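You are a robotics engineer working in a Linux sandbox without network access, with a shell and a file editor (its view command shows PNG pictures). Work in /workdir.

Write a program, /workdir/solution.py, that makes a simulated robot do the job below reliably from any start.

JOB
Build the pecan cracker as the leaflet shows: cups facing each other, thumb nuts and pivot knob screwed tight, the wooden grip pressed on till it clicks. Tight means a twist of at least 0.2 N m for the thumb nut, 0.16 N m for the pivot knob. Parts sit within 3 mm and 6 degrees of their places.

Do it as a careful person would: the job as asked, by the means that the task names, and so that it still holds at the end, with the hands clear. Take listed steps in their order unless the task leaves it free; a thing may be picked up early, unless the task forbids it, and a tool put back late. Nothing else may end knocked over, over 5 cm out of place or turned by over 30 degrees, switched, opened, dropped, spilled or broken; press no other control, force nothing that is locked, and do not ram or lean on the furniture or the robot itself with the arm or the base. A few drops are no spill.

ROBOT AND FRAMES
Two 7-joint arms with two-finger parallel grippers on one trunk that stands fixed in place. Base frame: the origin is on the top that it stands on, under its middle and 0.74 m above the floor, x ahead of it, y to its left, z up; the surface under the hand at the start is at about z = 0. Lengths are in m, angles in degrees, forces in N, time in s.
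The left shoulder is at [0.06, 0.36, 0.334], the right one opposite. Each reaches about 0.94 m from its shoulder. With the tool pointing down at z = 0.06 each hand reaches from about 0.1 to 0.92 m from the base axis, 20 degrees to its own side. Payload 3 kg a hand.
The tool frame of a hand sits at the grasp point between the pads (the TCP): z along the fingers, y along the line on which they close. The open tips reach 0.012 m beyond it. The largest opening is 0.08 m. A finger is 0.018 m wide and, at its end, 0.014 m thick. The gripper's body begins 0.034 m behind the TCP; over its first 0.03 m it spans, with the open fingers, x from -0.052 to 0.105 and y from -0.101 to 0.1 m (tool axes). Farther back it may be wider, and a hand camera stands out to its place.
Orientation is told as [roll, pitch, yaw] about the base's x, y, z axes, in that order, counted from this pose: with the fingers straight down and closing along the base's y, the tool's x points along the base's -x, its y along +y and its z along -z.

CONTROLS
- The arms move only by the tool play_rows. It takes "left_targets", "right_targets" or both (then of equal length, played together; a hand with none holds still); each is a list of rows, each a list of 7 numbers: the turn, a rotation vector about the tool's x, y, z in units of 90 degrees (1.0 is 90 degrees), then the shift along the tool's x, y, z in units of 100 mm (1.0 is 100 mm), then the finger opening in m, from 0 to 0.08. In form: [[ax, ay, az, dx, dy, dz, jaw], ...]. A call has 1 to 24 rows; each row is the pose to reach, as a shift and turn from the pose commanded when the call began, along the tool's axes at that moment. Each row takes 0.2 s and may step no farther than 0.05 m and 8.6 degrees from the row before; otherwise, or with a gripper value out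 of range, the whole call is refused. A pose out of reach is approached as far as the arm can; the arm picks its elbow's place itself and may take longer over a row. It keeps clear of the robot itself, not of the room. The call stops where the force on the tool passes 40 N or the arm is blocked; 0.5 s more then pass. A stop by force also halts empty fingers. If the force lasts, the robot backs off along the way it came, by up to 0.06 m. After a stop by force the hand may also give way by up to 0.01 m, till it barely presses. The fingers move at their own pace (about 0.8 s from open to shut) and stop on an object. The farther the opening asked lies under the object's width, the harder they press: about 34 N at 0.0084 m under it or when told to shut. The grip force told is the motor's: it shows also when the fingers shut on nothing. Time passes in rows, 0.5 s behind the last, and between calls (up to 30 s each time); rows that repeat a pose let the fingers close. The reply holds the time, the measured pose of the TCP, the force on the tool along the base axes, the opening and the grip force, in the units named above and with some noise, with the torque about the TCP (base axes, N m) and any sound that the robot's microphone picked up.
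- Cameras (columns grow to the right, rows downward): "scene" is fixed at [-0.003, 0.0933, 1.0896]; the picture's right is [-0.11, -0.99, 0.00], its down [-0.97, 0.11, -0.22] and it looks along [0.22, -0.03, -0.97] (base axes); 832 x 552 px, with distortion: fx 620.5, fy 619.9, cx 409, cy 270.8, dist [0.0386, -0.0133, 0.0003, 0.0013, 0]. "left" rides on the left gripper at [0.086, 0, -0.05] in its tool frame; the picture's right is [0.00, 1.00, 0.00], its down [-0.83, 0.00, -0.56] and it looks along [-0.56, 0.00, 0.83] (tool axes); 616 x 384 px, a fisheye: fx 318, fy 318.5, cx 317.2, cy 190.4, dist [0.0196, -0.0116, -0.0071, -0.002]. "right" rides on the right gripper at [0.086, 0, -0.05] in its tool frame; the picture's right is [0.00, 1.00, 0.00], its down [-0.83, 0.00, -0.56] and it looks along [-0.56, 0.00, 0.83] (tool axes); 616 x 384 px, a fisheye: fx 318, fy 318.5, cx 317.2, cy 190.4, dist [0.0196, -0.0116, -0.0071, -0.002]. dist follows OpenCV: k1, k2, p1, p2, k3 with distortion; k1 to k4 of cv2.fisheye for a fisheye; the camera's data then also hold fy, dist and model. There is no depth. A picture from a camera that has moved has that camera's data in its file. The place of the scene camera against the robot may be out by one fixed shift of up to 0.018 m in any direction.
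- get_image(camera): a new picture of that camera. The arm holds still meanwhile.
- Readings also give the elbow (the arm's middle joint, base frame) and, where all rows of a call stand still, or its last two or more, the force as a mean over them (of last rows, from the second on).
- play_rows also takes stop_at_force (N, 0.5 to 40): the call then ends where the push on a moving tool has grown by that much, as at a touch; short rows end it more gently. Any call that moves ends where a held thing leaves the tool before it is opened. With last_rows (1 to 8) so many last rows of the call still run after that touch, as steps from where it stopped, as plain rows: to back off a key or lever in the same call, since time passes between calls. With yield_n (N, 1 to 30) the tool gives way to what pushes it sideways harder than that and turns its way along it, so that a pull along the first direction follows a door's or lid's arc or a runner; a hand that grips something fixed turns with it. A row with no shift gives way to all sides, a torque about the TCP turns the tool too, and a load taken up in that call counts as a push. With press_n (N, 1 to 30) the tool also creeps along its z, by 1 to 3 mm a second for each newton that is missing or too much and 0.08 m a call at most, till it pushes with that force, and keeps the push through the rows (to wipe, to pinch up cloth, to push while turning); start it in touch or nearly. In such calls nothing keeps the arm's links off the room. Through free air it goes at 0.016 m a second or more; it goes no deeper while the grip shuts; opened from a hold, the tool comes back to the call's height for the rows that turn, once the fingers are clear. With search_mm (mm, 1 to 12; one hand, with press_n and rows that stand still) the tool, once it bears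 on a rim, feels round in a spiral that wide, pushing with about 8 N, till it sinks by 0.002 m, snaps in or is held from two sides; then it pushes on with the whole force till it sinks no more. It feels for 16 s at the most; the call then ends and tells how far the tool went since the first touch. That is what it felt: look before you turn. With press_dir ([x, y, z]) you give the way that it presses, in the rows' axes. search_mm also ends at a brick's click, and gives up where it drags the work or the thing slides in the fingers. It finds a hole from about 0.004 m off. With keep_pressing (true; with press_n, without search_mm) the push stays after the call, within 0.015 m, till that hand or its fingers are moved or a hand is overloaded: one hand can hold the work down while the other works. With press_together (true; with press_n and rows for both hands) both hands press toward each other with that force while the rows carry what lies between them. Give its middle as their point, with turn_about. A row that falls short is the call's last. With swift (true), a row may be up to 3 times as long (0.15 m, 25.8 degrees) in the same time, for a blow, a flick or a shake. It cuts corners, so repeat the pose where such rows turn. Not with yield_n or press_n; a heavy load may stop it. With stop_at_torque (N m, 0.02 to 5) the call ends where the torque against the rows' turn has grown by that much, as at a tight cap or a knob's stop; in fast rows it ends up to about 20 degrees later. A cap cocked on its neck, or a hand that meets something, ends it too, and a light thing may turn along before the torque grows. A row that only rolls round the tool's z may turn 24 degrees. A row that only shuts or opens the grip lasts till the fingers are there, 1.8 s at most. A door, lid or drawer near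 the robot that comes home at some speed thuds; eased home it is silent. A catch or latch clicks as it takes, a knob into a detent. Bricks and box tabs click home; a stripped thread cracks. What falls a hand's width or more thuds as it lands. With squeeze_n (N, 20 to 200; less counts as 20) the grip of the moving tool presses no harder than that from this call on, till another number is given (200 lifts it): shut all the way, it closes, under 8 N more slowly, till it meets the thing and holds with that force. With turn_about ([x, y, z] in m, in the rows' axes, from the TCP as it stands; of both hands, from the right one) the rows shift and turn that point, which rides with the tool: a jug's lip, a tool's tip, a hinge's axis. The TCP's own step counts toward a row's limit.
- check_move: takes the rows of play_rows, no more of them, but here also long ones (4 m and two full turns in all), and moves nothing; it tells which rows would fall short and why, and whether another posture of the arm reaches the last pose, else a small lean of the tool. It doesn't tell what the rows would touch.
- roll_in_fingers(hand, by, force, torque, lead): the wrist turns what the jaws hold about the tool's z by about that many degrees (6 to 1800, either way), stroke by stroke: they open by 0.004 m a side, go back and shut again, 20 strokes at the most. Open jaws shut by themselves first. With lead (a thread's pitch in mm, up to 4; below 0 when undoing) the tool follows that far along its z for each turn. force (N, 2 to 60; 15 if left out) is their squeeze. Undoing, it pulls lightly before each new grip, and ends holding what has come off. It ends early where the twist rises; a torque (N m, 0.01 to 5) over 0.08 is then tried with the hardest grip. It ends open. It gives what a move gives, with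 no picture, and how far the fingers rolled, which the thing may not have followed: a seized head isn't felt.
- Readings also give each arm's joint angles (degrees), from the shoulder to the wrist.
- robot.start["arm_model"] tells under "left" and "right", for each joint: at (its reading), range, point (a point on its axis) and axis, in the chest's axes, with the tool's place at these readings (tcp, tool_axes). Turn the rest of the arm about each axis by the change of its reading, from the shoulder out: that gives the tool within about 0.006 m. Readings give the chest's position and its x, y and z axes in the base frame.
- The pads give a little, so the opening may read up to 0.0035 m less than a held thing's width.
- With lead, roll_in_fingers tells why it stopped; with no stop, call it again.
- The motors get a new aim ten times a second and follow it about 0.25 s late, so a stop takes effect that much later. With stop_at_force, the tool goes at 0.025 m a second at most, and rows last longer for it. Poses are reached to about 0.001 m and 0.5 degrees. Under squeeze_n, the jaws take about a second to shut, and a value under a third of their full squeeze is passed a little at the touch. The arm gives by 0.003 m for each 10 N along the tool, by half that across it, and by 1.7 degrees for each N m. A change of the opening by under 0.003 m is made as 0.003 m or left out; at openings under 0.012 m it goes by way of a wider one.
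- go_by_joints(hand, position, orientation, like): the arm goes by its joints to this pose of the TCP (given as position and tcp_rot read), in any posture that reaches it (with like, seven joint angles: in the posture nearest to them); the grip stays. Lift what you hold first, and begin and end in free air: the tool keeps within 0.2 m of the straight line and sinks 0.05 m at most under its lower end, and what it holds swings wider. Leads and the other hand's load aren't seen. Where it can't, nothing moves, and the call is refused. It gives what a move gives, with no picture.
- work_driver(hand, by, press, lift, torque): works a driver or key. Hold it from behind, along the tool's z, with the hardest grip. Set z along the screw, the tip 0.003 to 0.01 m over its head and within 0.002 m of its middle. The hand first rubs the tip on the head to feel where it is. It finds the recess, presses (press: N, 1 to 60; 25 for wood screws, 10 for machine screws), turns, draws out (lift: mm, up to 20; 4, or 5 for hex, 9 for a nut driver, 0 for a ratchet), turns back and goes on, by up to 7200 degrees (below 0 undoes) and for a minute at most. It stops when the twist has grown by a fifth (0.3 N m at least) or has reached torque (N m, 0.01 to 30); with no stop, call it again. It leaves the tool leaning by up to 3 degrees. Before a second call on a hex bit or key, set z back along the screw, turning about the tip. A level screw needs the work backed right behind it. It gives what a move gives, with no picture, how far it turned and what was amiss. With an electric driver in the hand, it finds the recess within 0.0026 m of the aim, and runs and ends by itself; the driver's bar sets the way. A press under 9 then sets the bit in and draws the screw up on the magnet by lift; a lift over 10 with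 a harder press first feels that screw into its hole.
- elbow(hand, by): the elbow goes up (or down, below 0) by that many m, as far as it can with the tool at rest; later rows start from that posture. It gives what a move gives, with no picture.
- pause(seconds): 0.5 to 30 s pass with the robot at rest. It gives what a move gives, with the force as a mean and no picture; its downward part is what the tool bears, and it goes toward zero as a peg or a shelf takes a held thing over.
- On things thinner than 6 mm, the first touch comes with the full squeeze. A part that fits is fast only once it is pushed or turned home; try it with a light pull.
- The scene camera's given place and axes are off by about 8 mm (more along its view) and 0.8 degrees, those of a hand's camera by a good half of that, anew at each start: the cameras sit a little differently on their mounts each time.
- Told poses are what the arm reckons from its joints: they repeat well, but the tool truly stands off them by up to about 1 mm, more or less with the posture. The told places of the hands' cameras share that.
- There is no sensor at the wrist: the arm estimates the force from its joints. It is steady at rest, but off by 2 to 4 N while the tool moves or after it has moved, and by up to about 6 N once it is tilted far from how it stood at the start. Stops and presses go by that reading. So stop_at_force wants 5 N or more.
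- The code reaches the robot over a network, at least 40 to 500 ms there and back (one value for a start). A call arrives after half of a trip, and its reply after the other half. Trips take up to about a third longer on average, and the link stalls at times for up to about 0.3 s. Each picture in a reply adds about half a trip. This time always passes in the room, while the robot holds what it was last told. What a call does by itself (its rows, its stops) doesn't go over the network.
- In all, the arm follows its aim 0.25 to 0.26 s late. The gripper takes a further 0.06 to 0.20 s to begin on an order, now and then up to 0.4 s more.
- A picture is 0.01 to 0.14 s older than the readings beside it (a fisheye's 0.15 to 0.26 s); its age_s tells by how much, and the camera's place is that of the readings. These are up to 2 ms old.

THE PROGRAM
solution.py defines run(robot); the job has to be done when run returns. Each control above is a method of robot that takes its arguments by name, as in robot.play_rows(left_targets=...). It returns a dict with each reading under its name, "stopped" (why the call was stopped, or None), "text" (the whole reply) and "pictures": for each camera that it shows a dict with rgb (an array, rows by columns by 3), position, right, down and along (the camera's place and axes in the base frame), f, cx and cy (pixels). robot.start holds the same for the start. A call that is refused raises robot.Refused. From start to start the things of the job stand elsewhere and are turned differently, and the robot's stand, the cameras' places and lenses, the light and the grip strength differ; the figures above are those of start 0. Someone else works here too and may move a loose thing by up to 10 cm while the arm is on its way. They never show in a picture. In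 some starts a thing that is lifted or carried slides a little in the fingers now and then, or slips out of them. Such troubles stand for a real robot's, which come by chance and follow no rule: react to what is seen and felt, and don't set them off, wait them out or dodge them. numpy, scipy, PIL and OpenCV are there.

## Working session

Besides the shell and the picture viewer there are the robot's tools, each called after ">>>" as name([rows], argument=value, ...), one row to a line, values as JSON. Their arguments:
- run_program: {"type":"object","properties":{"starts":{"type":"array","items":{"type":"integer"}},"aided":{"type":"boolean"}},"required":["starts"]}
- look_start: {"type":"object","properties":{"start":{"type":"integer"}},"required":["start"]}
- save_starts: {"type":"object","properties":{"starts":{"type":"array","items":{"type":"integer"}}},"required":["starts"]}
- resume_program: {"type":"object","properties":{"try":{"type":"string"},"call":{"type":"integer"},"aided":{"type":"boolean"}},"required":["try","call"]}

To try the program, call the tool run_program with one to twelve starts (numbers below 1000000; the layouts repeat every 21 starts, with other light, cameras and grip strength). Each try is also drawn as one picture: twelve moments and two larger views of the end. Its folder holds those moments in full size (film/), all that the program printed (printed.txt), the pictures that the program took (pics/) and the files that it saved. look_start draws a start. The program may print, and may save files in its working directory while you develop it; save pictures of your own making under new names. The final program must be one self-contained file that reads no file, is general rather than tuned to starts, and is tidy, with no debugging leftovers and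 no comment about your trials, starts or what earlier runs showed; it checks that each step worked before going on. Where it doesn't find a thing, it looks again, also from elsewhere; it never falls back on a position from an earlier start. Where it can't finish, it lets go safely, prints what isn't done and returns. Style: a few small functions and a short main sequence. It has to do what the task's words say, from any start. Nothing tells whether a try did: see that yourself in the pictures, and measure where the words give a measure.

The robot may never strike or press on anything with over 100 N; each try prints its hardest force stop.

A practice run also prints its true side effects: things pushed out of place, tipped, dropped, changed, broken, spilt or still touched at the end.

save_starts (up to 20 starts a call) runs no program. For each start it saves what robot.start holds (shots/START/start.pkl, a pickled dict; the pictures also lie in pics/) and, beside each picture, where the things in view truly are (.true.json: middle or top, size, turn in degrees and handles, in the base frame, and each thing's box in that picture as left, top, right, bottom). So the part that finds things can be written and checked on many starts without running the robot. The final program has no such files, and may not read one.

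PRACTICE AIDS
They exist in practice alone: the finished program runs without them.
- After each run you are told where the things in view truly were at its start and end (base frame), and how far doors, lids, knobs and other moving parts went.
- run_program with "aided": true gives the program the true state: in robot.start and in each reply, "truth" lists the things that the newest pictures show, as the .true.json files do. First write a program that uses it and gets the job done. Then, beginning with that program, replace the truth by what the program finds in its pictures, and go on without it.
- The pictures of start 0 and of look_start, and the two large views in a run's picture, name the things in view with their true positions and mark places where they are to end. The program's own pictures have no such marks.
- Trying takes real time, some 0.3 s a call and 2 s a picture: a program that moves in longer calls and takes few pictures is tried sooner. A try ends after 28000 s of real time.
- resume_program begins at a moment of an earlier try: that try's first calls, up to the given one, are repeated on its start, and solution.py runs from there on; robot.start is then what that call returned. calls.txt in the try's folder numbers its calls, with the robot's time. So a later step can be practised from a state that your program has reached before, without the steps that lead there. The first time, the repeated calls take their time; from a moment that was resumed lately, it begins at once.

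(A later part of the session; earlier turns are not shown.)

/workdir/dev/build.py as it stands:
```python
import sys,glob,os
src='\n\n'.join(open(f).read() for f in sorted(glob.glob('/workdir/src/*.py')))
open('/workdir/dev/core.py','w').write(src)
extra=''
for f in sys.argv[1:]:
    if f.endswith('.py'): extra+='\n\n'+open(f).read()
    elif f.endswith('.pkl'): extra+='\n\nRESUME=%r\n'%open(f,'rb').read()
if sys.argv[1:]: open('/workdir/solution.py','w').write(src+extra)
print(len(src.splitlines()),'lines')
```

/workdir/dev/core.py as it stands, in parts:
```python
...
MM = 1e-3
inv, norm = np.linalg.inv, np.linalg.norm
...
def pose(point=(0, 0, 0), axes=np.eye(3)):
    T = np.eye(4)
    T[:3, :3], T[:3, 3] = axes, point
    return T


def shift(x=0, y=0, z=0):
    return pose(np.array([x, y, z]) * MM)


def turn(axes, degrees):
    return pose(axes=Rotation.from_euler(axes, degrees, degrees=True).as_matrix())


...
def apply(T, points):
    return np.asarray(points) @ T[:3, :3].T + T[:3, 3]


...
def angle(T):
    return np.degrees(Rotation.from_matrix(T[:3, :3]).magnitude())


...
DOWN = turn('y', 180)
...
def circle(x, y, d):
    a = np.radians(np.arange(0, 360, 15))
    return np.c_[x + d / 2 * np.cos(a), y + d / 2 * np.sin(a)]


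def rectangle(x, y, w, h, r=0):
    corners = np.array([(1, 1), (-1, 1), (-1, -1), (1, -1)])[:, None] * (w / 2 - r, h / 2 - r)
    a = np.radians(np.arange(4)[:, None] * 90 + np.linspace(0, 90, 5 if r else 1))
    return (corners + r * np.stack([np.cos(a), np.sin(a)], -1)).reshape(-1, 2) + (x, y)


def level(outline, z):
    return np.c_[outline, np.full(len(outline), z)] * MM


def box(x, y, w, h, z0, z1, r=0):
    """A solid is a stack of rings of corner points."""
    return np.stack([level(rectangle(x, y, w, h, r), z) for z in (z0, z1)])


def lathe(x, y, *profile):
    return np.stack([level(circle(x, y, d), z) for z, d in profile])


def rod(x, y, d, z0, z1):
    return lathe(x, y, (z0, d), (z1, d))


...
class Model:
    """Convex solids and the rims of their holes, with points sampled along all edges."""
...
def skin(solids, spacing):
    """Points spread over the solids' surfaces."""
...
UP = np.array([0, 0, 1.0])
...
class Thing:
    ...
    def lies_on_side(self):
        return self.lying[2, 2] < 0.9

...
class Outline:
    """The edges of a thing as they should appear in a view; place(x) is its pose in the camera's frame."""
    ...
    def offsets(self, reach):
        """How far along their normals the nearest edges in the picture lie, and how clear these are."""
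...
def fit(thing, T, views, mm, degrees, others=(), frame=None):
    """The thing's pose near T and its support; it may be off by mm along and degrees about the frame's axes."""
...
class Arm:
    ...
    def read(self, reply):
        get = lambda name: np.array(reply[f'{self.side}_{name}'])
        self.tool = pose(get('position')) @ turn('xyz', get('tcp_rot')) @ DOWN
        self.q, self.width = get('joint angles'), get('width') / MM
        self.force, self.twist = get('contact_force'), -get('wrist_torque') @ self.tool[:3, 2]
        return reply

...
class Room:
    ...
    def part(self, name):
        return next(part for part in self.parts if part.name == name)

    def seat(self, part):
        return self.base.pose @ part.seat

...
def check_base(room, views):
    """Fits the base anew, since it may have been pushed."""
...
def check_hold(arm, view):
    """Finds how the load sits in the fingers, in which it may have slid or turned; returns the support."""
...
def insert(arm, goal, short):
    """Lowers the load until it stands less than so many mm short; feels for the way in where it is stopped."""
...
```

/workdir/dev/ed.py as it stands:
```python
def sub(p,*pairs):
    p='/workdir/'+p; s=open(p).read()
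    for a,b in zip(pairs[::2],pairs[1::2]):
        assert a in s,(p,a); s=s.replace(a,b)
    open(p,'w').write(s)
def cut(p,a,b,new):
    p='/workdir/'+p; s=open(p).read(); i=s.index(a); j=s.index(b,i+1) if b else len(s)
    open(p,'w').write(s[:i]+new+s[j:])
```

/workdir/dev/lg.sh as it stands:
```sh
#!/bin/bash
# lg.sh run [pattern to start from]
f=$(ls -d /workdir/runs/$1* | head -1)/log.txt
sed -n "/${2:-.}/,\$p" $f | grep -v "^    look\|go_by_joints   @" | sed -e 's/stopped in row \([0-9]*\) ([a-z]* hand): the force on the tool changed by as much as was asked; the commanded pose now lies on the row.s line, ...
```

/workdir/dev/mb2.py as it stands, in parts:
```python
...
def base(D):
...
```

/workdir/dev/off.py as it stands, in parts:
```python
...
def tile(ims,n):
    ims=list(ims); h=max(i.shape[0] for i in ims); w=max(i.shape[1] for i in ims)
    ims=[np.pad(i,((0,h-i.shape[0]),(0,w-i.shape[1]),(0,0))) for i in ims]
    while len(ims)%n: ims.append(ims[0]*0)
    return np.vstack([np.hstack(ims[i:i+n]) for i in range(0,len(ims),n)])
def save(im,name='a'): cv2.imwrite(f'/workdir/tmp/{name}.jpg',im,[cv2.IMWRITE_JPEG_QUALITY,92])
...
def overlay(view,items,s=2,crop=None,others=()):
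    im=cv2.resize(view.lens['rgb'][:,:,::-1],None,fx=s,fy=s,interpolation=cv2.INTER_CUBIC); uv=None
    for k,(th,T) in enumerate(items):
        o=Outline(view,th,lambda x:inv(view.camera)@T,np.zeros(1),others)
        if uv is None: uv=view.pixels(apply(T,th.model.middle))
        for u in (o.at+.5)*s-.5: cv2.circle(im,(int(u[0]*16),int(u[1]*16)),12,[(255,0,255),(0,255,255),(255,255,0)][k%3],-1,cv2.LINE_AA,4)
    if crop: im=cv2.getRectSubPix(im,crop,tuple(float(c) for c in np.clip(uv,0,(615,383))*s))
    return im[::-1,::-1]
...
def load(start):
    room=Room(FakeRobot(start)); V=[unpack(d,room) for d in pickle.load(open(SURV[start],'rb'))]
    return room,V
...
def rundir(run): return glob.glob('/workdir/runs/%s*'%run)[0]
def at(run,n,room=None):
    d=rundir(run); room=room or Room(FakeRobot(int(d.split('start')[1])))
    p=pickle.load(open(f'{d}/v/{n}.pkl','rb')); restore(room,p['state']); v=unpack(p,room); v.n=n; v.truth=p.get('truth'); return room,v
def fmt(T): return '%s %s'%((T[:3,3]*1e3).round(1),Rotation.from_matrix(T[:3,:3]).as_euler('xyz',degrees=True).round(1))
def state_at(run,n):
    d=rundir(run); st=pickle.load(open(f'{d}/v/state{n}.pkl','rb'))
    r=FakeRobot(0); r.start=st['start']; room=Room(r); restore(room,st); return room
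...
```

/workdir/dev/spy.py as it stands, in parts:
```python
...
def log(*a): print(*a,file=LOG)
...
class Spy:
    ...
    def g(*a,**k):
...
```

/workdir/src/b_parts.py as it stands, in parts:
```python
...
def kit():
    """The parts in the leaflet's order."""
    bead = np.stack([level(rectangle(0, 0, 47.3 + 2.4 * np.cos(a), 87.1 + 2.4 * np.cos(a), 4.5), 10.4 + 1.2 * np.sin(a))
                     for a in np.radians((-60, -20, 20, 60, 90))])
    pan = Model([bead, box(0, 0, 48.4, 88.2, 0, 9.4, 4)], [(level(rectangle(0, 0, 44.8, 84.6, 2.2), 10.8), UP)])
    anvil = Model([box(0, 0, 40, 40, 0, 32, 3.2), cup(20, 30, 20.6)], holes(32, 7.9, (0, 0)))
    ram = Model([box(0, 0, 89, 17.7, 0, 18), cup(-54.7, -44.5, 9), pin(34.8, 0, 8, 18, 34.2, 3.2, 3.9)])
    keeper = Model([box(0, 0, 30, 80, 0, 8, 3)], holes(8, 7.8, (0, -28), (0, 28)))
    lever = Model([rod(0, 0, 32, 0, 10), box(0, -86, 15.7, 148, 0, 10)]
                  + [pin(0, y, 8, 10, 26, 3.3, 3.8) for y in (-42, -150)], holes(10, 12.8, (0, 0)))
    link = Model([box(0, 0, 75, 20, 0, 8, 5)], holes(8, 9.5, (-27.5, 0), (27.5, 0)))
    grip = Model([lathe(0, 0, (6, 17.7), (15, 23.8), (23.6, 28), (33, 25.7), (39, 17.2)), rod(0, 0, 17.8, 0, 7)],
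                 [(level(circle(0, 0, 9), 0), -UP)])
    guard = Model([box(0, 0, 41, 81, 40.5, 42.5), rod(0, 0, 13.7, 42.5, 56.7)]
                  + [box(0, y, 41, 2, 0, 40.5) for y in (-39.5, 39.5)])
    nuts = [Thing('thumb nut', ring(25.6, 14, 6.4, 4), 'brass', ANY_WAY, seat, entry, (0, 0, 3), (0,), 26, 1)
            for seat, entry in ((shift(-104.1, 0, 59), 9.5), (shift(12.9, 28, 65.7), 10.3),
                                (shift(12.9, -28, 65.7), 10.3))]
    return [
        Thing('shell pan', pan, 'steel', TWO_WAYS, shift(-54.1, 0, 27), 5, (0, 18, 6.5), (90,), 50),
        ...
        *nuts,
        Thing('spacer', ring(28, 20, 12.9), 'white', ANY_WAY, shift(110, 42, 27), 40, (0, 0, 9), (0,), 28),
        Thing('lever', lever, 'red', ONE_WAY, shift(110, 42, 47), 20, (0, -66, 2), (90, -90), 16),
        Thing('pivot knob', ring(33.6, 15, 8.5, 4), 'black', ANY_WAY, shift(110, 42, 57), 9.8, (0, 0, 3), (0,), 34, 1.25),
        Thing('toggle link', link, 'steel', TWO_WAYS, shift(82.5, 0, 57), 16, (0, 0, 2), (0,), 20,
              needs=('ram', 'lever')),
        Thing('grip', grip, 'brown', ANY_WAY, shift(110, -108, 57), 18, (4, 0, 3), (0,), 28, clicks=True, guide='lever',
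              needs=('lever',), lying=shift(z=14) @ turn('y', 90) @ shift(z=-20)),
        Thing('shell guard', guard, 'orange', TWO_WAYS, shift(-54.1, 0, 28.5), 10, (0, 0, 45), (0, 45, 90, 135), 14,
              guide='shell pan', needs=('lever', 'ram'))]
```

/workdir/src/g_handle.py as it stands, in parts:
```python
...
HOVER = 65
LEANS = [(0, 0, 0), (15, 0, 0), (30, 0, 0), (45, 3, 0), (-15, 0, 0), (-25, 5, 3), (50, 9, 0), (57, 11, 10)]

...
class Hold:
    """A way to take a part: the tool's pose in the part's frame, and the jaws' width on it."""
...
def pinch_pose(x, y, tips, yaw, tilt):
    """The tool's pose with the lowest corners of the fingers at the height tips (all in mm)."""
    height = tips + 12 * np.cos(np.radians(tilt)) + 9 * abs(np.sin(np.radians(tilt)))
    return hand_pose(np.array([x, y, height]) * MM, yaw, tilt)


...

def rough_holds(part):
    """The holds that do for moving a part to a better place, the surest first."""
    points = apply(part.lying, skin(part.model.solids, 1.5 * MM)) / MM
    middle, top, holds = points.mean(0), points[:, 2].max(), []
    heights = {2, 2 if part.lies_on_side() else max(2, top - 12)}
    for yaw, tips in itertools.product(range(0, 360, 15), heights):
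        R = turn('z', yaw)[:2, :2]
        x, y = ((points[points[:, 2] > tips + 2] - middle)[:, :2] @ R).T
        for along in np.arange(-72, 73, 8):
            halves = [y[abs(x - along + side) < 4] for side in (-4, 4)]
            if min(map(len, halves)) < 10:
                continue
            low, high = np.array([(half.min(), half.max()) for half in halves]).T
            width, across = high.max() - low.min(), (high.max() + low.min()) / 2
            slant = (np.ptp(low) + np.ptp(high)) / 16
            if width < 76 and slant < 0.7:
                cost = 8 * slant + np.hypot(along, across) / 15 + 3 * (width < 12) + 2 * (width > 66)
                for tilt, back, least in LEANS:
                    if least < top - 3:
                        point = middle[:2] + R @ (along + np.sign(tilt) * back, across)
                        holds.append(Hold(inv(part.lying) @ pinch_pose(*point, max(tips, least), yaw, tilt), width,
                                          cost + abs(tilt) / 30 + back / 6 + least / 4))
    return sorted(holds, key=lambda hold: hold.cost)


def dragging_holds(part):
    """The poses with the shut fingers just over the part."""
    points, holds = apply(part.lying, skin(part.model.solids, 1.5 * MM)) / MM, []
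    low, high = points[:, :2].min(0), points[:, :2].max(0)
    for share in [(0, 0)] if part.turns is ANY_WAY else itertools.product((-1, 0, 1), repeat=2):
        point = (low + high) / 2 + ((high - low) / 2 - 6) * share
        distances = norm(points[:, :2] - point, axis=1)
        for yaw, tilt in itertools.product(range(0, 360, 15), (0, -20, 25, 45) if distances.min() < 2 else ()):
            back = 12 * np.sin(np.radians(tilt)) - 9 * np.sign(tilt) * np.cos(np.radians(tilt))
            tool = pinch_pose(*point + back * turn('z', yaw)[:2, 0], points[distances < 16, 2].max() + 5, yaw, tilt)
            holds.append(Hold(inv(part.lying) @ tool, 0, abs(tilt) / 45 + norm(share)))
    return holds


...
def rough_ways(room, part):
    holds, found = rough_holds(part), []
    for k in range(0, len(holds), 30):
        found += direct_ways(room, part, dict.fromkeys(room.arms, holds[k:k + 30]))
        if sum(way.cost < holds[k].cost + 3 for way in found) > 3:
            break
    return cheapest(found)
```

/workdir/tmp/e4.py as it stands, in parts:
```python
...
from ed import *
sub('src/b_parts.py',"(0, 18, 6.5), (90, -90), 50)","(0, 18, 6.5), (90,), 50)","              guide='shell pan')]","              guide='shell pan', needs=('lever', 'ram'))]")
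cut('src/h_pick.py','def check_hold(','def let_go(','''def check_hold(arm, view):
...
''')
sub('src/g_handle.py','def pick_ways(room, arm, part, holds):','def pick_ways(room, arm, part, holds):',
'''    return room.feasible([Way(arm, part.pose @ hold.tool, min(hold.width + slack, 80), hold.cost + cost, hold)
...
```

View /workdir/tmp/b.jpg

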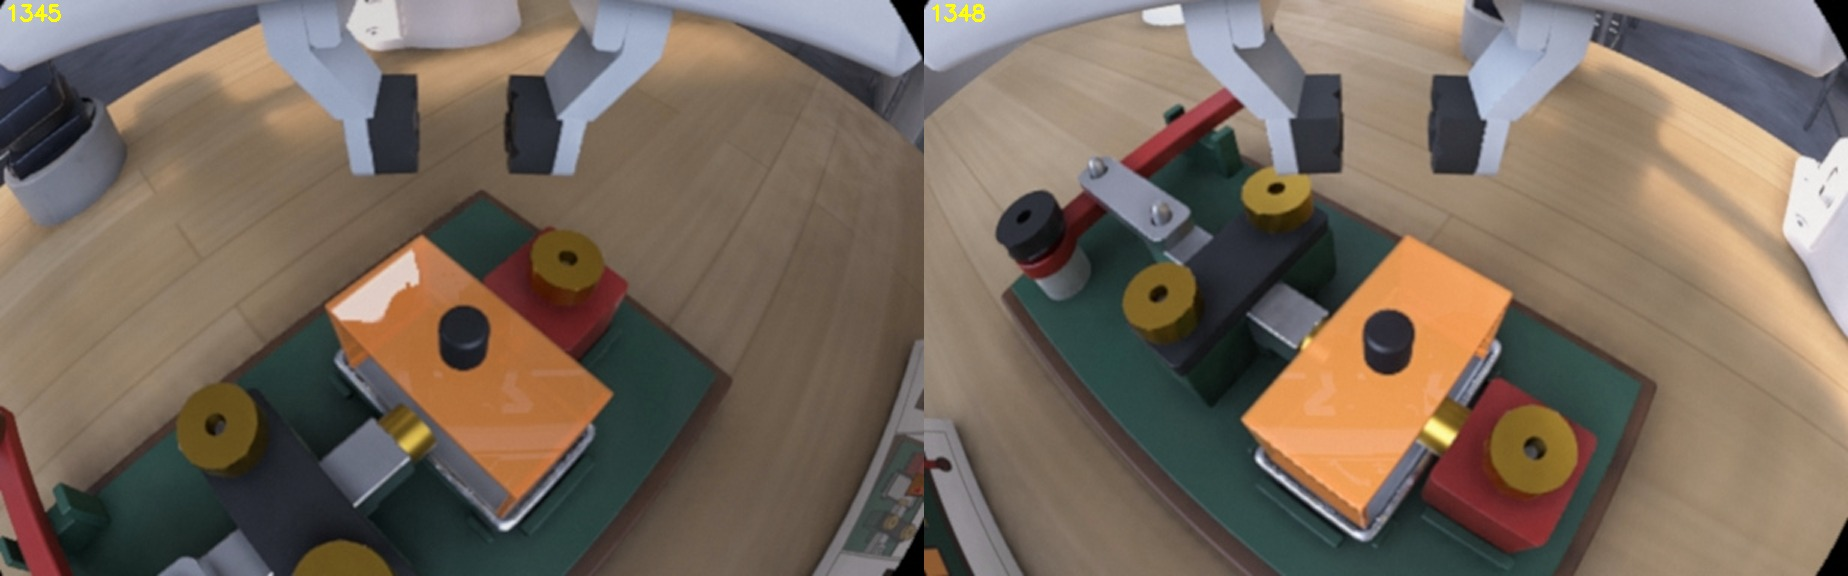

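```bash
cd /workdir && export OPENBLAS_NUM_THREADS=1 && cat > dev/t11.py <<'E'
import sys,re; sys.path.insert(0,'/workdir/dev')
from off import *
def panmodel(w,l,zc,r,rim,wall=(48.4,88.2),floor=None):
    bead = np.stack([level(rectangle(0, 0, w + 2*r * np.cos(a), l + 2*r * np.cos(a), 4.5), zc + r * np.sin(a)) for a in np.radians((-60, -20, 20, 60, 90))])
    rims=[(level(rectangle(0,0,w-rim,l-rim,2.6),zc+r),UP)] if rim else []
    return Model([bead,box(0,0,*wall,0,zc-1,4)],rims)
cases=[]
for d in sorted(glob.glob('/workdir/runs/02[1-6]_*')):
    if not os.path.exists(d+'/log.txt'): continue
    L=open(d+'/log.txt').read(); run=os.path.basename(d)
    for m in re.finditer(r'fit shell pan \[(\d+)\] \(0.3, 0.5, 0.2\)(?:(?!install).)*?fit shell pan \[(\d+)\] \(0.2, 0.2',L,re.S): cases.append(('h',run,int(m[1]),int(m[2])))
    for m in re.finditer(r'fit shell pan \[(\d+), (\d+)\] \(1, 1, 0.5\)',L): cases.append(('m',run,int(m[1]),int(m[2])))
def tr(v,name): return [t for t in v.truth if t['name']==name][0]
def test(model,verbose=False):
    H=[];M=[]
    for kind,run,n1,n2 in cases:
        room,v1=at(run,n1); held=v1.arm.held; tool=v1.tool; room,v2=at(run,n2,room); pan=room.parts[0]; pan.model=model; a=v2.arm
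        if kind=='h':
            a.held=inv(tool)@fit(pan,tool@held,[v1],(0.3,0.5,0.2),(0.2,0.2,1),frame=tool)[0]; s=check_hold(a,v2)
            e=(apply(a.held,(0,0,.0057))-apply(inv(a.tool),tr(v2,'shell pan')['centre']))*1e3; H.append(np.r_[e,s])
        else:
            t=tr(v2,'shell pan'); b=tr(v2,'cracker base'); B=pose((*b['centre'][:2],0))@turn('z',b['yaw'])
            if t['centre'][2]>.037 or t['centre'][2]<.03: continue
            check_base(room,[v1,v2]); T0=min((room.seat(pan)@o for o in pan.turns),key=lambda T:angle(inv(T)@pan.pose))
            T,s=fit(pan,T0,[v1,v2],(2,2,.5),(.3,.3,1.5),[room.base])
            M.append(np.r_[(apply(inv(room.base.pose)@T,(0,0,.0057))-apply(inv(B),t['centre']))*1e3,s,t['tilt']])
    H=np.array(H);M=np.array(M)
    if verbose: print(H);print(M)
    print('hand rms',np.sqrt((H[:,:3]**2).mean(0)),'sup %.2f'%H[:,3].mean(),'bad',(norm(H[:,:3],axis=1)>2.5).sum(),len(H),'| seat rms',np.sqrt((M[:,:3]**2).mean(0)),'sup %.2f'%M[:,3].mean(),len(M),flush=True)
if __name__=='__main__':
  for p in [(47.3,87.1,10.4,1.2,0),(47.3,87.1,10.4,1.2,1.4),(47.5,87.5,10,1.2,1.4),(47.5,87.5,10,1.3,2)]:
    print(p,end=' '); test(panmodel(*p))
E
time python3 dev/t11.py
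```

```text
(47.3, 87.1, 10.4, 1.2, 0) hand rms [2.1  2.25 1.56] sup 0.76 bad 4 10 | seat rms [0.67 0.48 1.04] sup 0.91 22
(47.3, 87.1, 10.4, 1.2, 1.4) hand rms [1.07 2.6  0.77] sup 0.71 bad 1 10 | seat rms [0.67 0.59 1.01] sup 0.79 22
(47.5, 87.5, 10, 1.2, 1.4) hand rms [1.16 2.62 0.59] sup 0.72 bad 1 10 | seat rms [0.68 0.66 1.01] sup 0.79 22
(47.5, 87.5, 10, 1.3, 2) hand rms [1.07 2.62 0.33] sup 0.73 bad 1 10 | seat rms [0.67 0.66 1.06] sup 0.81 22
real	0m45.735s
user	0m46.066s
sys	0m2.405s
```

```bash
cd /workdir && export OPENBLAS_NUM_THREADS=1 && cat > dev/t12.py <<'E'
from t11 import *
print([c for c in cases if c[0]=='h'])
test(panmodel(47.5,87.5,10,1.3,2),True)
E
cd dev; python3 t12.py
```

```text
[('h', '026_start15', 109, 119), ('h', '026_start16', 83, 87), ('h', '026_start16', 107, 112), ('h', '026_start19', 104, 109), ('h', '026_start6', 131, 135), ('h', '026_start6', 151, 156), ('h', '026_start7', 124, 134), ('h', '026_start7', 152, 158), ('h', '026_start8', 84, 89), ('h', '026_start8', 130, 135)]
[[ 0.07  0.46 -0.28  0.81]
 [-1.4  -1.01 -0.04  0.64]
 [-0.34  0.24  0.36  0.76]
 [ 0.67  0.43  0.5   0.74]
 [-2.78 -8.04 -0.24  0.24]
 [ 0.49 -0.1  -0.22  0.83]
 [-0.06  0.91  0.64  0.83]
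 [-0.18  0.05  0.3   0.82]
 [ 0.85  1.02  0.05  0.82]
 [-0.45  0.8   0.16  0.83]]
[[ 0.28  1.05 -0.42  0.8   0.  ]
 [-0.79 -0.06 -0.38  0.75  0.  ]
 [-0.49 -0.97 -0.37  0.79  0.  ]
 [ 0.28  0.95 -0.44  0.79  0.  ]
 [-0.98 -0.13  0.12  0.89  0.  ]
 [-0.32  0.03 -0.88  0.83  0.  ]
 [-0.12 -0.24 -0.43  0.75  0.  ]
 [-0.14 -0.43 -0.07  0.77  0.  ]
 [ 0.09 -0.4   0.39  0.78  0.  ]
 [-0.25 -0.3  -0.62  0.75  0.  ]
 [-0.2  -0.18 -0.73  0.76  0.  ]
 [-0.2  -1.33  0.04  0.8   0.  ]
 [-0.4   0.04 -0.86  0.85  0.  ]
 [-0.7  -0.68 -0.13  0.85  0.  ]
 [ 0.53 -1.09 -0.48  0.79  0.  ]
 [-0.8  -0.2  -0.75  0.78  0.  ]
 [-0.05  0.28 -2.24  0.86  3.  ]
 [-0.11 -0.27 -0.64  0.82  0.  ]
 [-0.89 -0.01 -1.01  0.84  0.  ]
 [-1.06 -0.97 -2.29  0.85  3.  ]
 [-1.7  -0.86 -2.14  0.77  3.  ]
 [-1.09 -0.91 -2.04  0.84  3.  ]]
hand rms [1.07 2.62 0.33] sup 0.73 bad 1 10 | seat rms [0.67 0.66 1.06] sup 0.81 22
```

```bash
cd /workdir && export OPENBLAS_NUM_THREADS=1 && cat > dev/t10.py <<'E'
import sys; sys.path.insert(0,'/workdir/dev')
from off import *
ims=[]
for run,n in (('026_start15',1038),('026_start15',1041),('026_start15',970),('026_start15',956)):
    room,v=at(run,n); g=room.parts[11]
    t=[t for t in v.truth if t['name']=='lever grip'][0]; print(t)
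    T=room.seat(g) if n>1000 else v.load[0][1] if v.load else g.pose
    v.lens['rgb']=(255*(v.lens['rgb']/255.)**.6).astype(np.uint8)
    ims.append(overlay(v,[(g,T)],4 if n>1000 else 2.6,(640,640)))
save(tile(ims,2))
E
python3 dev/t10.py
```

```text
{'name': 'lever grip', 'centre': [0.229, -0.075, 0.077], 'size': [0.028, 0.028, 0.039], 'yaw': 78.0, 'tilt': 0, 'foot_top_z': [0.057, 0.096]}
{'name': 'lever grip', 'centre': [0.229, -0.075, 0.077], 'size': [0.028, 0.028, 0.039], 'yaw': 78.0, 'tilt': 0, 'foot_top_z': [0.057, 0.096]}
{'name': 'lever grip', 'centre': [0.23, -0.076, 0.098], 'size': [0.028, 0.028, 0.039], 'yaw': 79.0, 'tilt': 1, 'foot_top_z': [0.078, 0.118]}
{'name': 'lever grip', 'centre': [0.398, -0.298, 0.014], 'size': [0.028, 0.028, 0.039], 'yaw': 119.0, 'tilt': 90, 'foot_top_z': [-0.002, 0.031]}
```

View /workdir/tmp/a.jpg

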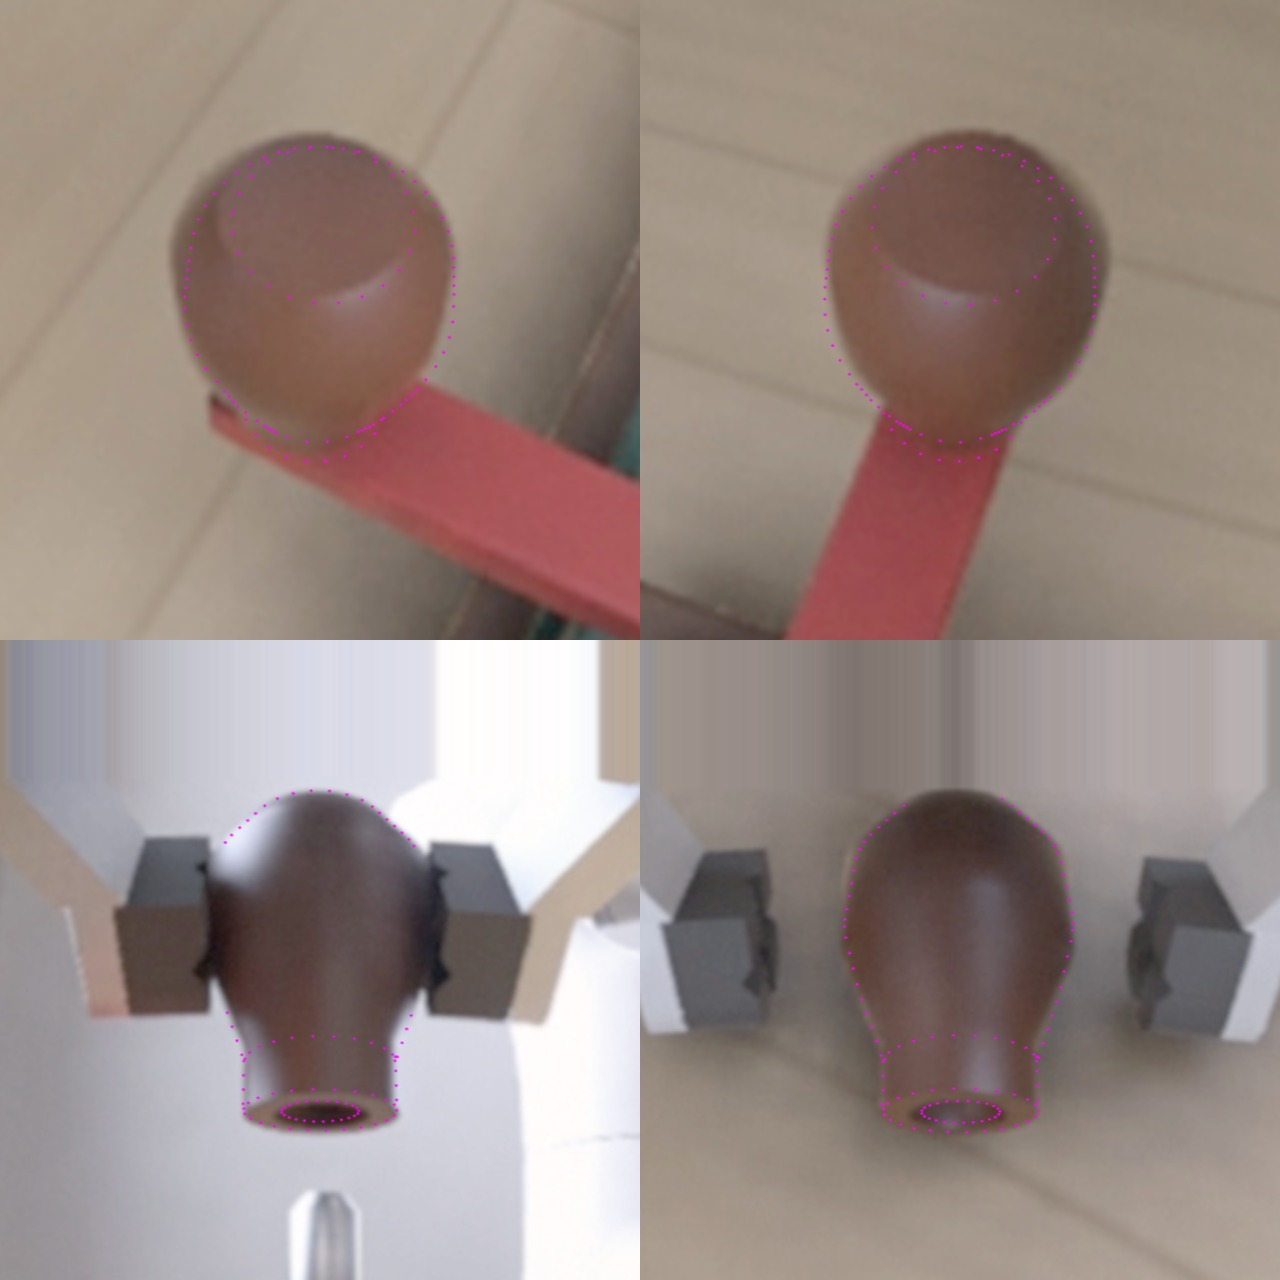

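```bash
cd /workdir && export OPENBLAS_NUM_THREADS=1 && cat > dev/t13.py <<'E'
import sys,re; sys.path.insert(0,'/workdir/dev')
from off import *
from scipy.optimize import minimize
def gm(p): return Model([lathe(0,0,(p[0],17.6),(p[1],p[2]),(p[3],p[4]),(p[5],p[6]),(39,p[7])),rod(0,0,17.8,0,14)],[(level(circle(0,0,9.3),0),-UP)])
C=[]
for run in ('026_start15','026_start8','026_start19'):
    L=open(rundir(run)+'/log.txt').read()
    for m in list(re.finditer(r'fit grip \[(\d+), (\d+)\] \(1, 1, 0.5\)',L))[:2]:
        room,v1=at(run,m[1]); room,v2=at(run,m[2],room); check_base(room,[v1,v2]); C.append(['s',room,[v1,v2],room.seat(room.parts[11])])
    for m in list(re.finditer(r'fit grip \[(\d+), (\d+)\] \(1.5, 1.5, 0.5\)',L))[:2]:
        room,v1=at(run,m[1]); room,v2=at(run,m[2],room)
        if room.parts[11].pose[2,2]<.5: C.append(['l',room,[v1,v2],room.parts[11].pose])
    for m in list(re.finditer(r'fit grip \[(\d+)\] \(0.2, 0.2, 0.2\)',L))[-1:]:
        room,v=at(run,m[1]); C.append(['h',room,[v],v.load[0][1]])
def refit(p):
    M=gm(p); out=[]
    for c in C:
        g=c[1].parts[11]; g.model=M
        c[3],s=fit(g,c[3],c[2],(1.5,1.5,.01) if c[0]=='s' else (1,1,.2) if c[0]=='l' else .7,(0,0,1.5))
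        out.append('%s%.2f'%(c[0],s))
    print(np.round(p,1),*out,flush=True)
def cost(p):
    M=gm(p); t=0
    for c in C:
        g=c[1].parts[11]; g.model=M
        for v in c[2]:
            o=Outline(v,g,lambda x:inv(v.camera)@c[3],np.zeros(1),())
            d,w=o.offsets(3); w=w*o.weights; t+=(w*np.log1p((d/.8)**2)).sum()/w.sum()
    return t
p=np.array([6,15,23.8,23.6,28,33,25.7,17.2]); refit(p)
p=np.array([6.5,15,23,23.6,27.5,32.5,27.5,18]); refit(p)
for k in range(3):
    p=minimize(cost,p,method='Nelder-Mead',options=dict(maxfev=130,initial_simplex=np.vstack([p,p+np.eye(8)*.8]))).x; refit(p)
for c in C:
    if c[0]=='s':
        g=c[1].parts[11]; v=c[2][1]; T,s=fit(g,c[3],c[2],(1.5,1.5,2),0); t=[t for t in v.truth if t['name']=='lever grip'][0]
        print((apply(T,g.model.middle)-t['centre'])*1e3)
E
time python3 dev/t13.py
```

```text
[ 6.  15.  23.8 23.6 28.  33.  25.7 17.2] s0.58 s0.57 l0.71 l0.59 h0.73 l0.61 l0.59 h0.78 s0.50 l0.60 l0.43 h0.73
[ 6.5 15.  23.  23.6 27.5 32.5 27.5 18. ] s0.67 s0.69 l0.71 l0.59 h0.77 l0.60 l0.57 h0.80 s0.58 l0.62 l0.45 h0.74
[ 8.  14.7 23.  22.1 28.  32.3 27.6 18. ] s0.66 s0.67 l0.74 l0.61 h0.77 l0.60 l0.57 h0.81 s0.58 l0.66 l0.47 h0.76
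[ 8.1 15.1 23.3 21.4 28.  32.3 27.3 18. ] s0.64 s0.65 l0.75 l0.62 h0.77 l0.61 l0.60 h0.81 s0.58 l0.67 l0.45 h0.76
[ 8.1 15.4 23.5 21.3 28.  32.3 27.1 18. ] s0.64 s0.65 l0.75 l0.62 h0.77 l0.62 l0.60 h0.81 s0.58 l0.68 l0.45 h0.76
[-0.17  0.34  0.24]
[ 0.   -0.12  0.11]
[-0.17  1.07  0.13]
real	0m11.058s
user	0m10.825s
sys	0m0.230s
```

```bash
cd /workdir && python3 - <<'E'
import sys; sys.path.insert(0,'dev')
from ed import sub
sub('src/b_parts.py',"""    bead = np.stack([level(rectangle(0, 0, 47.3 + 2.4 * np.cos(a), 87.1 + 2.4 * np.cos(a), 4.5), 10.4 + 1.2 * np.sin(a))
                     for a in np.radians((-60, -20, 20, 60, 90))])
    pan = Model([bead, box(0, 0, 48.4, 88.2, 0, 9.4, 4)], [(level(rectangle(0, 0, 44.8, 84.6, 2.2), 10.8), UP)])
""","""    bead = np.stack([level(rectangle(0, 0, 47.5 + 2.6 * np.cos(a), 87.5 + 2.6 * np.cos(a), 4.5), 10 + 1.3 * np.sin(a))
                     for a in np.radians((-60, -20, 20, 60, 90))])
    pan = Model([bead, box(0, 0, 48.4, 88.2, 0, 9, 4)], [(level(rectangle(0, 0, 45.5, 85.5, 2.6), 11.3), UP)])
""","(6, 17.7), (15, 23.8), (23.6, 28), (33, 25.7), (39, 17.2)), rod(0, 0, 17.8, 0, 7)]","(8, 17.6), (15, 23.2), (22, 28), (32.3, 27.6), (39, 18)), rod(0, 0, 17.8, 0, 14)]",
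"shift(-54.1, 0, 28.5), 10,","shift(-54.1, 0, 31), 8,")
E
W=260 N=400 bash dev/lg.sh 026_start7 '^# 498 install' | grep -v "fit base\|merit" | sed -n '1,36p'; W=260 N=22 bash dev/lg.sh 026_start7 '^# 245 install'
```

```text
# 498 install thumb nut
 direct_ways thumb nut 0 [] 0.1s
 rough_ways thumb nut 8 [('l', 11.2, 43), ('l', 11.2, 43), ('l', 12.3, 43)] 6.8s
 direct_ways thumb nut 0 [] 0.3s
# 498 pick thumb nut
 > 500 906s l 1x[0. 0. 0.] @ [185. 392.1 89.2] [-0.2, 57.0, -0.2] w43.7 F [-1.0, 0.5, -1.3] T -0.02 
 fit thumb nut [502] (4, 4, 0.5) -> 0.73 moved [ 0.1 -0.2 -0.1] [-0. -0. -0.]
 > 503 909s l 3x[-7. -0.5 4.1] sf @ [185.5 391.4 80.7] [-0.2, 57.1, -0.2] w43.7 F [-1.3, 0.6, -0.3] T 0.22 
 > 504 913s l 15x[-47.5 0.3 30.8] sf @ [186. 391.3 23.6] [-0.2, 57.1, -0.1] w43.7 F [-1.2, 0.3, -0.5] T 0.27 
 fit thumb nut [502, 506] (1.5, 1.5, 0.5) -> 0.84 moved [ 0.1 0.5 -0.3] [-0. -0. 0.]
 > 507 916s l 1x[0.2 0.8 0.4] sf @ [185.8 392.6 23.8] [0.8, 57.2, 0.7] w43.7 F [-1.4, 0.0, -0.8] T 0.24 
 > 508 917s l 1x[0. 0. 0.] @ [185.8 392.5 23.8] [0.7, 57.2, 0.6] w0.0 F [-1.4, -0.1, -0.7] T 0.23 
!! TROUBLE in pick thumb nut : the fingers did not close on it
!! TROUBLE in install thumb nut : the fingers did not close on it
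# 508 recover thumb nut
# 508 let_go left
 > 509 918s l 1x[0. 0. 0.] @ [185.8 392.5 23.7] [0.7, 57.2, 0.6] w8.2 F [-1.5, -0.1, -0.8] T 0.22 
 > 510 919s l 1x[-0. 0. -0.] @ [185.8 392.5 23.8] [0.7, 57.2, 0.6] w8.2 F [-1.5, 0.0, -0.9] T 0.23 
 > 511 924s l 22x[ 72.5 0.6 -46.7] {'stop_at_force': 12} @ [184.7 392.6 110.3] [0.7, 57.0, 0.6] w8.2 F [-0.6, 1.4, -2.5] T -0.04 
# 511 seek thumb nut
 sightings thumb nut [('0.74', [164.0, 392.0, 7.0]), ('0.23', [217.0, 76.0, 7.0]), ('0.14', [194.0, -34.0, 7.0]), ('0.00', [378.0, 96.0, 7.0])] 0.2s
# 514 install thumb nut
 direct_ways thumb nut 0 [] 0.1s
 rough_ways thumb nut 4 [('l', 16.0, 43), ('l', 16.0, 43), ('l', 17.0, 34)] 6.7s
 direct_ways thumb nut 0 [] 0.2s
# 514 pick thumb nut
 > 516 940s l 1x[-0. 0. -0.] @ [183.1 392.2 89. ] [-0.2, 56.8, -0.2] w42.9 F [0.1, 0.7, 1.0] T 0.16 
 fit thumb nut [518] (4, 4, 0.5) -> 0.70 moved [ 0.5 -0.1 -0. ] [-0. 0. -0.]
 > 519 943s l 2x[-6.9 -0.2 3.9] sf @ [182.9 392.1 81.6] [-0.2, 56.9, -0.2] w42.9 F [-0.3, 0.9, 1.7] T 0.22 
 > 520 947s l 15x[-48.6 -0. 30.9] sf @ [183.4 392.4 23.6] [0.3, 57.2, 0.3] w42.9 F [-0.7, 1.1, 0.5] T 0.27 
 fit thumb nut [518, 522] (1.5, 1.5, 0.5) -> 0.83 moved [-0.1 0.1 -0.3] [-0. -0. 0.]
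 > 523 950s l 1x[ 0. -0.3 -0.1] sf @ [183.8 391.2 23.6] [0.3, 57.2, 0.3] w42.9 F [-0.8, 1.9, 0.2] T 0.26 
 > 524 951s l 1x[0.3 0.9 0.2] sf @ [183.5 392.4 23.6] [0.3, 57.2, 0.3] w42.9 F [-1.2, 1.4, -0.2] T 0.22 
 > 525 952s l 1x[0. 0. 0.] @ [183.4 392.4 23.6] [-0.6, 57.1, -0.4] w0.0 F [-0.7, 1.2, -0.1] T 0.13 
!! TROUBLE in pick thumb nut : the fingers did not close on it
!! TROUBLE in install thumb nut : the fingers did not close on it
# 245 install keeper plate
 direct_ways keeper plate 0 [] 0.1s
 rough_ways keeper plate 28 [('l', 5.6, 53), ('l', 5.7, 53), ('r', 6.1, 53)] 4.1s
# 245 pick keeper plate
 > 247 428s l 1x[ 0. 0. -0.] @ [ 41.6 -120.9 80.5] [-0.1, 14.9, -33.2] w53.0 F [0.6, 0.9, 0.9] T 0.14 
 fit keeper plate [249] (4, 4, 0.5) -> 0.87 moved [-0.6 -0.1 0. ] [ 0. 0. -0.1]
 merit keeper plate 0.87
 > 250 431s l 2x[-1.7 -0.3 7.4] sf @ [ 41.6 -120.5 73.5] [-0.1, 14.9, -33.2] w53.0 F [-0.4, 1.4, 2.8] T 0.19 
 > 251 435s l 15x[-14.8 -0.4 55.7] sf @ [ 41.4 -121.6 15.6] [0.2, 15.3, -33.1] w53.0 F [0.8, 1.2, 1.0] T 0.25 
 fit keeper plate [249, 253] (1.5, 1.5, 0.5) -> 0.78 moved [ 0.1 -0.1 0.5] [0. 0. 0.]
 merit keeper plate 0.69
 > 254 437s l 1x[ 0.4 0.3 -0.7] sf @ [ 41.1 -119.9 16.8] [-0.1, 15.0, -33.2] w53.0 F [0.8, 0.1, 0.5] T 0.07 
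 > 255 438s l 1x[-0.9 -0.8 0.2] sf @ [ 41.5 -122. 16.2] [-0.1, 14.9, -33.2] w53.0 F [0.7, 1.3, 0.6] T 0.13 
 > 256 440s l 1x[ 0.7 0.7 -0. ] sf @ [ 41.3 -121. 16.3] [0.1, 15.2, -33.5] w53.0 F [0.6, 1.0, -0.3] T 0.15 
 > 257 442s l 1x[0. 0. 0.] @ [ 41.1 -121. 16.1] [0.0, 15.2, -33.5] w29.6 F [0.7, 1.3, 0.0] T 0.14 
!! TROUBLE in pick keeper plate : the fingers did not close on it
!! TROUBLE in install keeper plate : the fingers did not close on it
# 257 recover keeper plate
# 257 let_go left
 > 258 443s l 1x[0. 0. 0.] @ [ 41.1 -121. 16.1] [0.0, 15.1, -33.5] w37.8 F [0.8, 1.4, 0.0] T 0.14 
 > 259 444s l 1x[-0. -0. 0.] @ [ 41.1 -121. 16.1] [0.0, 15.1, -33.5] w37.8 F [0.8, 1.3, 0.1] T 0.14 
 > 260 449s l 24x[ 24.5 -0. -90.7] {'stop_at_force': 12} @ [ 41.2 -121.4 110.7] [0.0, 15.1, -33.5] w37.8 F [-1.3, 2.5, 1.4] T -0.02 
```

```bash
cd /workdir && export OPENBLAS_NUM_THREADS=1 && python3 - <<'E'
import sys; sys.path.insert(0,'dev')
from ed import sub,cut
sub('src/g_handle.py',"LEANS = [(0, 0, 0), (15, 0, 0), (30, 0, 0), (45, 3, 0), (-15, 0, 0), (-25, 5, 3), (50, 9, 0), (57, 11, 10)]",
"LEANS = {0: 2, 15: 2, 30: 2, 45: 2, -15: 2, -25: 3, 50: 2, 54: 6, 57: 10}      # tilts, and how low the tips get, mm")
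cut('src/g_handle.py',"def rough_holds(part):","def dragging_holds",'''def rough_holds(part):
    """The holds that do for moving a part to a better place, the surest first."""
    points = apply(part.lying, skin(part.model.solids, 1.5 * MM))
    middle, holds = points.mean(0) / MM, []
    heights = (0, 0 if part.lies_on_side() else points[:, 2].max() / MM - 12)
    leans = {(tilt, max(tips, least)) for tilt, least in LEANS.items() for tips in heights}
    for yaw, (tilt, tips) in itertools.product(range(0, 360, 15), sorted(leans)):
        tool, ahead = pinch_pose(*middle[:2], tips, yaw, tilt), turn('z', yaw)[:3, 0]
        local = apply(inv(tool), points) / MM
        for along in np.r_[-72:-16:8, -16:16:2 if tilt > 45 else 4, 16:73:8]:
            x, y, z = (local - along * ahead @ tool[:3, :3]).T
            beyond = np.maximum(abs(x) - 8.5, abs(z - 2) - 9.5)
            pads, near = y[beyond < 0], y[beyond < 3]
            if len(pads) > 20 and np.ptp(pads) < 76 and np.ptp(near) - np.ptp(pads) < 4:
                width, across = np.ptp(pads), (pads.max() + pads.min()) / 2
                cover = np.ptp(x[beyond < 0]) * np.ptp(z[beyond < 0])
                cost = (1.3 * (np.ptp(near) - width) + np.hypot(along, across) / 15 + abs(tilt) / 30 + 60 / (cover + 10)
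                        + 3 * (width < 12) + 2 * (width > 66))
                holds.append(Hold(inv(part.lying) @ pose(along * MM * ahead) @ tool @ shift(y=across), width, cost))
    return sorted(holds, key=lambda hold: hold.cost)


''')
E
python3 dev/build.py; cat > dev/t14.py <<'E'
import sys; sys.path.insert(0,'/workdir/dev')
from off import *
room=state_at('026_start7',498)
for p in room.parts[:5]+room.parts[7:]:
    t=time.time(); h=rough_holds(p); print(p.name,len(h),'%.1fs'%(time.time()-t),[(round(x.cost,1),round(x.width)) for x in h[:200:40]])
p=[q for q in room.parts if not q.fitted][0]; print(p.middle())
t=time.time(); W=rough_ways(room,p); print(time.time()-t)
for w in W[:8]: print(w.arm.side,round(w.cost,1),round(w.hold.cost,1),round(w.hold.width,1),w.opening,fmt(w.goal@DOWN))
E
python3 dev/t14.py; cat dev/t5.py
```

```text
1633 lines
shell pan 1274 1.0s [(np.float64(0.4), 50), (np.float64(1.4), 50), (np.float64(2.0), 50), (np.float64(2.4), 50), (np.float64(2.8), 50)]
anvil 5271 1.0s [(np.float64(0.2), 57), (np.float64(0.5), 40), (np.float64(0.7), 40), (np.float64(0.8), 54), (np.float64(0.9), 50)]
ram 2527 0.8s [(np.float64(0.2), 18), (np.float64(1.3), 18), (np.float64(1.8), 18), (np.float64(2.3), 18), (np.float64(2.5), 18)]
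keeper plate 1098 0.4s [(np.float64(0.6), 30), (np.float64(1.9), 30), (np.float64(2.6), 30), (np.float64(2.9), 35), (np.float64(3.2), 30)]
thumb nut 3792 0.5s [(np.float64(0.3), 26), (np.float64(0.3), 26), (np.float64(0.6), 26), (np.float64(0.6), 26), (np.float64(0.8), 26)]
spacer 4632 0.6s [(np.float64(0.2), 28), (np.float64(0.3), 28), (np.float64(0.5), 28), (np.float64(0.6), 28), (np.float64(0.7), 28)]
lever 3095 1.0s [(np.float64(0.5), 16), (np.float64(1.5), 16), (np.float64(2.1), 16), (np.float64(2.5), 16), (np.float64(2.8), 16)]
pivot knob 4128 0.5s [(np.float64(0.3), 34), (np.float64(0.3), 34), (np.float64(0.5), 34), (np.float64(0.6), 34), (np.float64(0.8), 34)]
toggle link 1394 0.3s [(np.float64(0.6), 20), (np.float64(1.9), 20), (np.float64(2.6), 20), (np.float64(2.8), 20), (np.float64(3.1), 75)]
grip 2476 0.4s [(np.float64(0.2), 28), (np.float64(0.5), 30), (np.float64(0.7), 28), (np.float64(0.9), 43), (np.float64(1.0), 40)]
shell guard 840 1.1s [(np.float64(3.0), 40), (np.float64(3.5), 40), (np.float64(3.8), 40), (np.float64(4.1), 41), (np.float64(4.4), 40)]
[0.17 0.39 0.01]
19.155084133148193
left 8.7 4.4 24.7 42.727701153000154 [178.4 391.8  20.4] [ 0. 54.  0.]
left 9.1 6.6 23.0 41.02273394225447 [180.4 391.8  20.4] [ 0. 54.  0.]
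left 9.7 4.4 24.7 33.727701153000154 [178.4 391.8  20.4] [ 0. 54.  0.]
left 10.1 6.6 23.0 32.02273394225447 [180.4 391.8  20.4] [ 0. 54.  0.]
left 10.6 7.1 23.0 41.02273394225447 [178.4 391.8  24.1] [ 0. 57.  0.]
left 11.6 7.1 23.0 32.02273394225447 [178.4 391.8  24.1] [ 0. 57.  0.]
from off import *
# kinematic dry run of the planner on the true layouts
def swing(self,q): self.q=np.array(q); self.tool=self.tools(self.q[None])[0]; core.SW+=1
Arm.swing=swing; core.SW=0
def goto(arm,T): q,ok=arm.solve(T[None],arm.q[None]); arm.swing(q[0]); arm.tool=T
line=[]
def pick(room,part,ways):
    way=room.go(ways); arm=way.arm; goto(arm,way.goal); arm.load=part; arm.held=inv(arm.tool)@part.pose; arm.width=way.hold.width
    core.LAST=way; return arm
def lift(arm,mm): goto(arm,shift(z=mm)@arm.tool)
def set_aside(room,arm):
    s=room.go(spare_ways(room,arm)); p=arm.load; p.pose=s.hold; arm.load=None; arm.width+=10
    line.append(f'{p.name.split()[-1][:4].upper()}[{arm.side[0]}{core.LAST.cost:.1f}>{s.cost:.1f}]')
def approach(room,part,ways):
    way=room.go(ways); goto(way.arm,way.goal); way.arm.width=0; line.append(f'DRAG-{part.name.split()[-1][:4]}[{way.arm.side[0]}{way.cost:.1f}]'); return way,None
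Arm.play=lambda *a,**k:None
Arm.slide=lambda s,g,*a,**k:goto(s,g)
core.let_go=lambda arm,rise:goto(arm,shift(z=rise)@arm.tool)
core.seek=lambda *a:None
core.pick,core.lift,core.set_aside,core.approach=pick,lift,set_aside,approach
def job(st):
    room=Room(FakeRobot(st)); set_truth(room,st); t0=time.time(); line.clear(); core.SW=0
    for a in room.arms: a.swing(a.rest)
    for p in room.parts:
        n=p.name.split()[-1][:4]
        try:
            if p.pose is None: raise Trouble('unseen')
            arm=fetch(room,p); w=core.LAST
            if w.cost>4: line.append(f'{n}:{arm.side[0]}{w.cost:.1f}')
            s=room.go(seat_ways(room,arm,p,Hold(inv(arm.held),arm.width),-1))
            if s.cost>3.5: line.append(f'{n}-seat:{s.cost:.1f}')
            arm.load=None; arm.width+=8
        except Trouble as e:
            line.append(f'!!{n}:{e}!!')
            for a in room.arms: a.load=None
        p.pose=room.seat(p); p.fitted=True; room.tried=[]
    print(st,*line,'%d swings %.0fs'%(core.SW,time.time()-t0),flush=True)
if __name__=='__main__':
    for st in [int(a) for a in sys.argv[1:]] or range(21): job(st)
```

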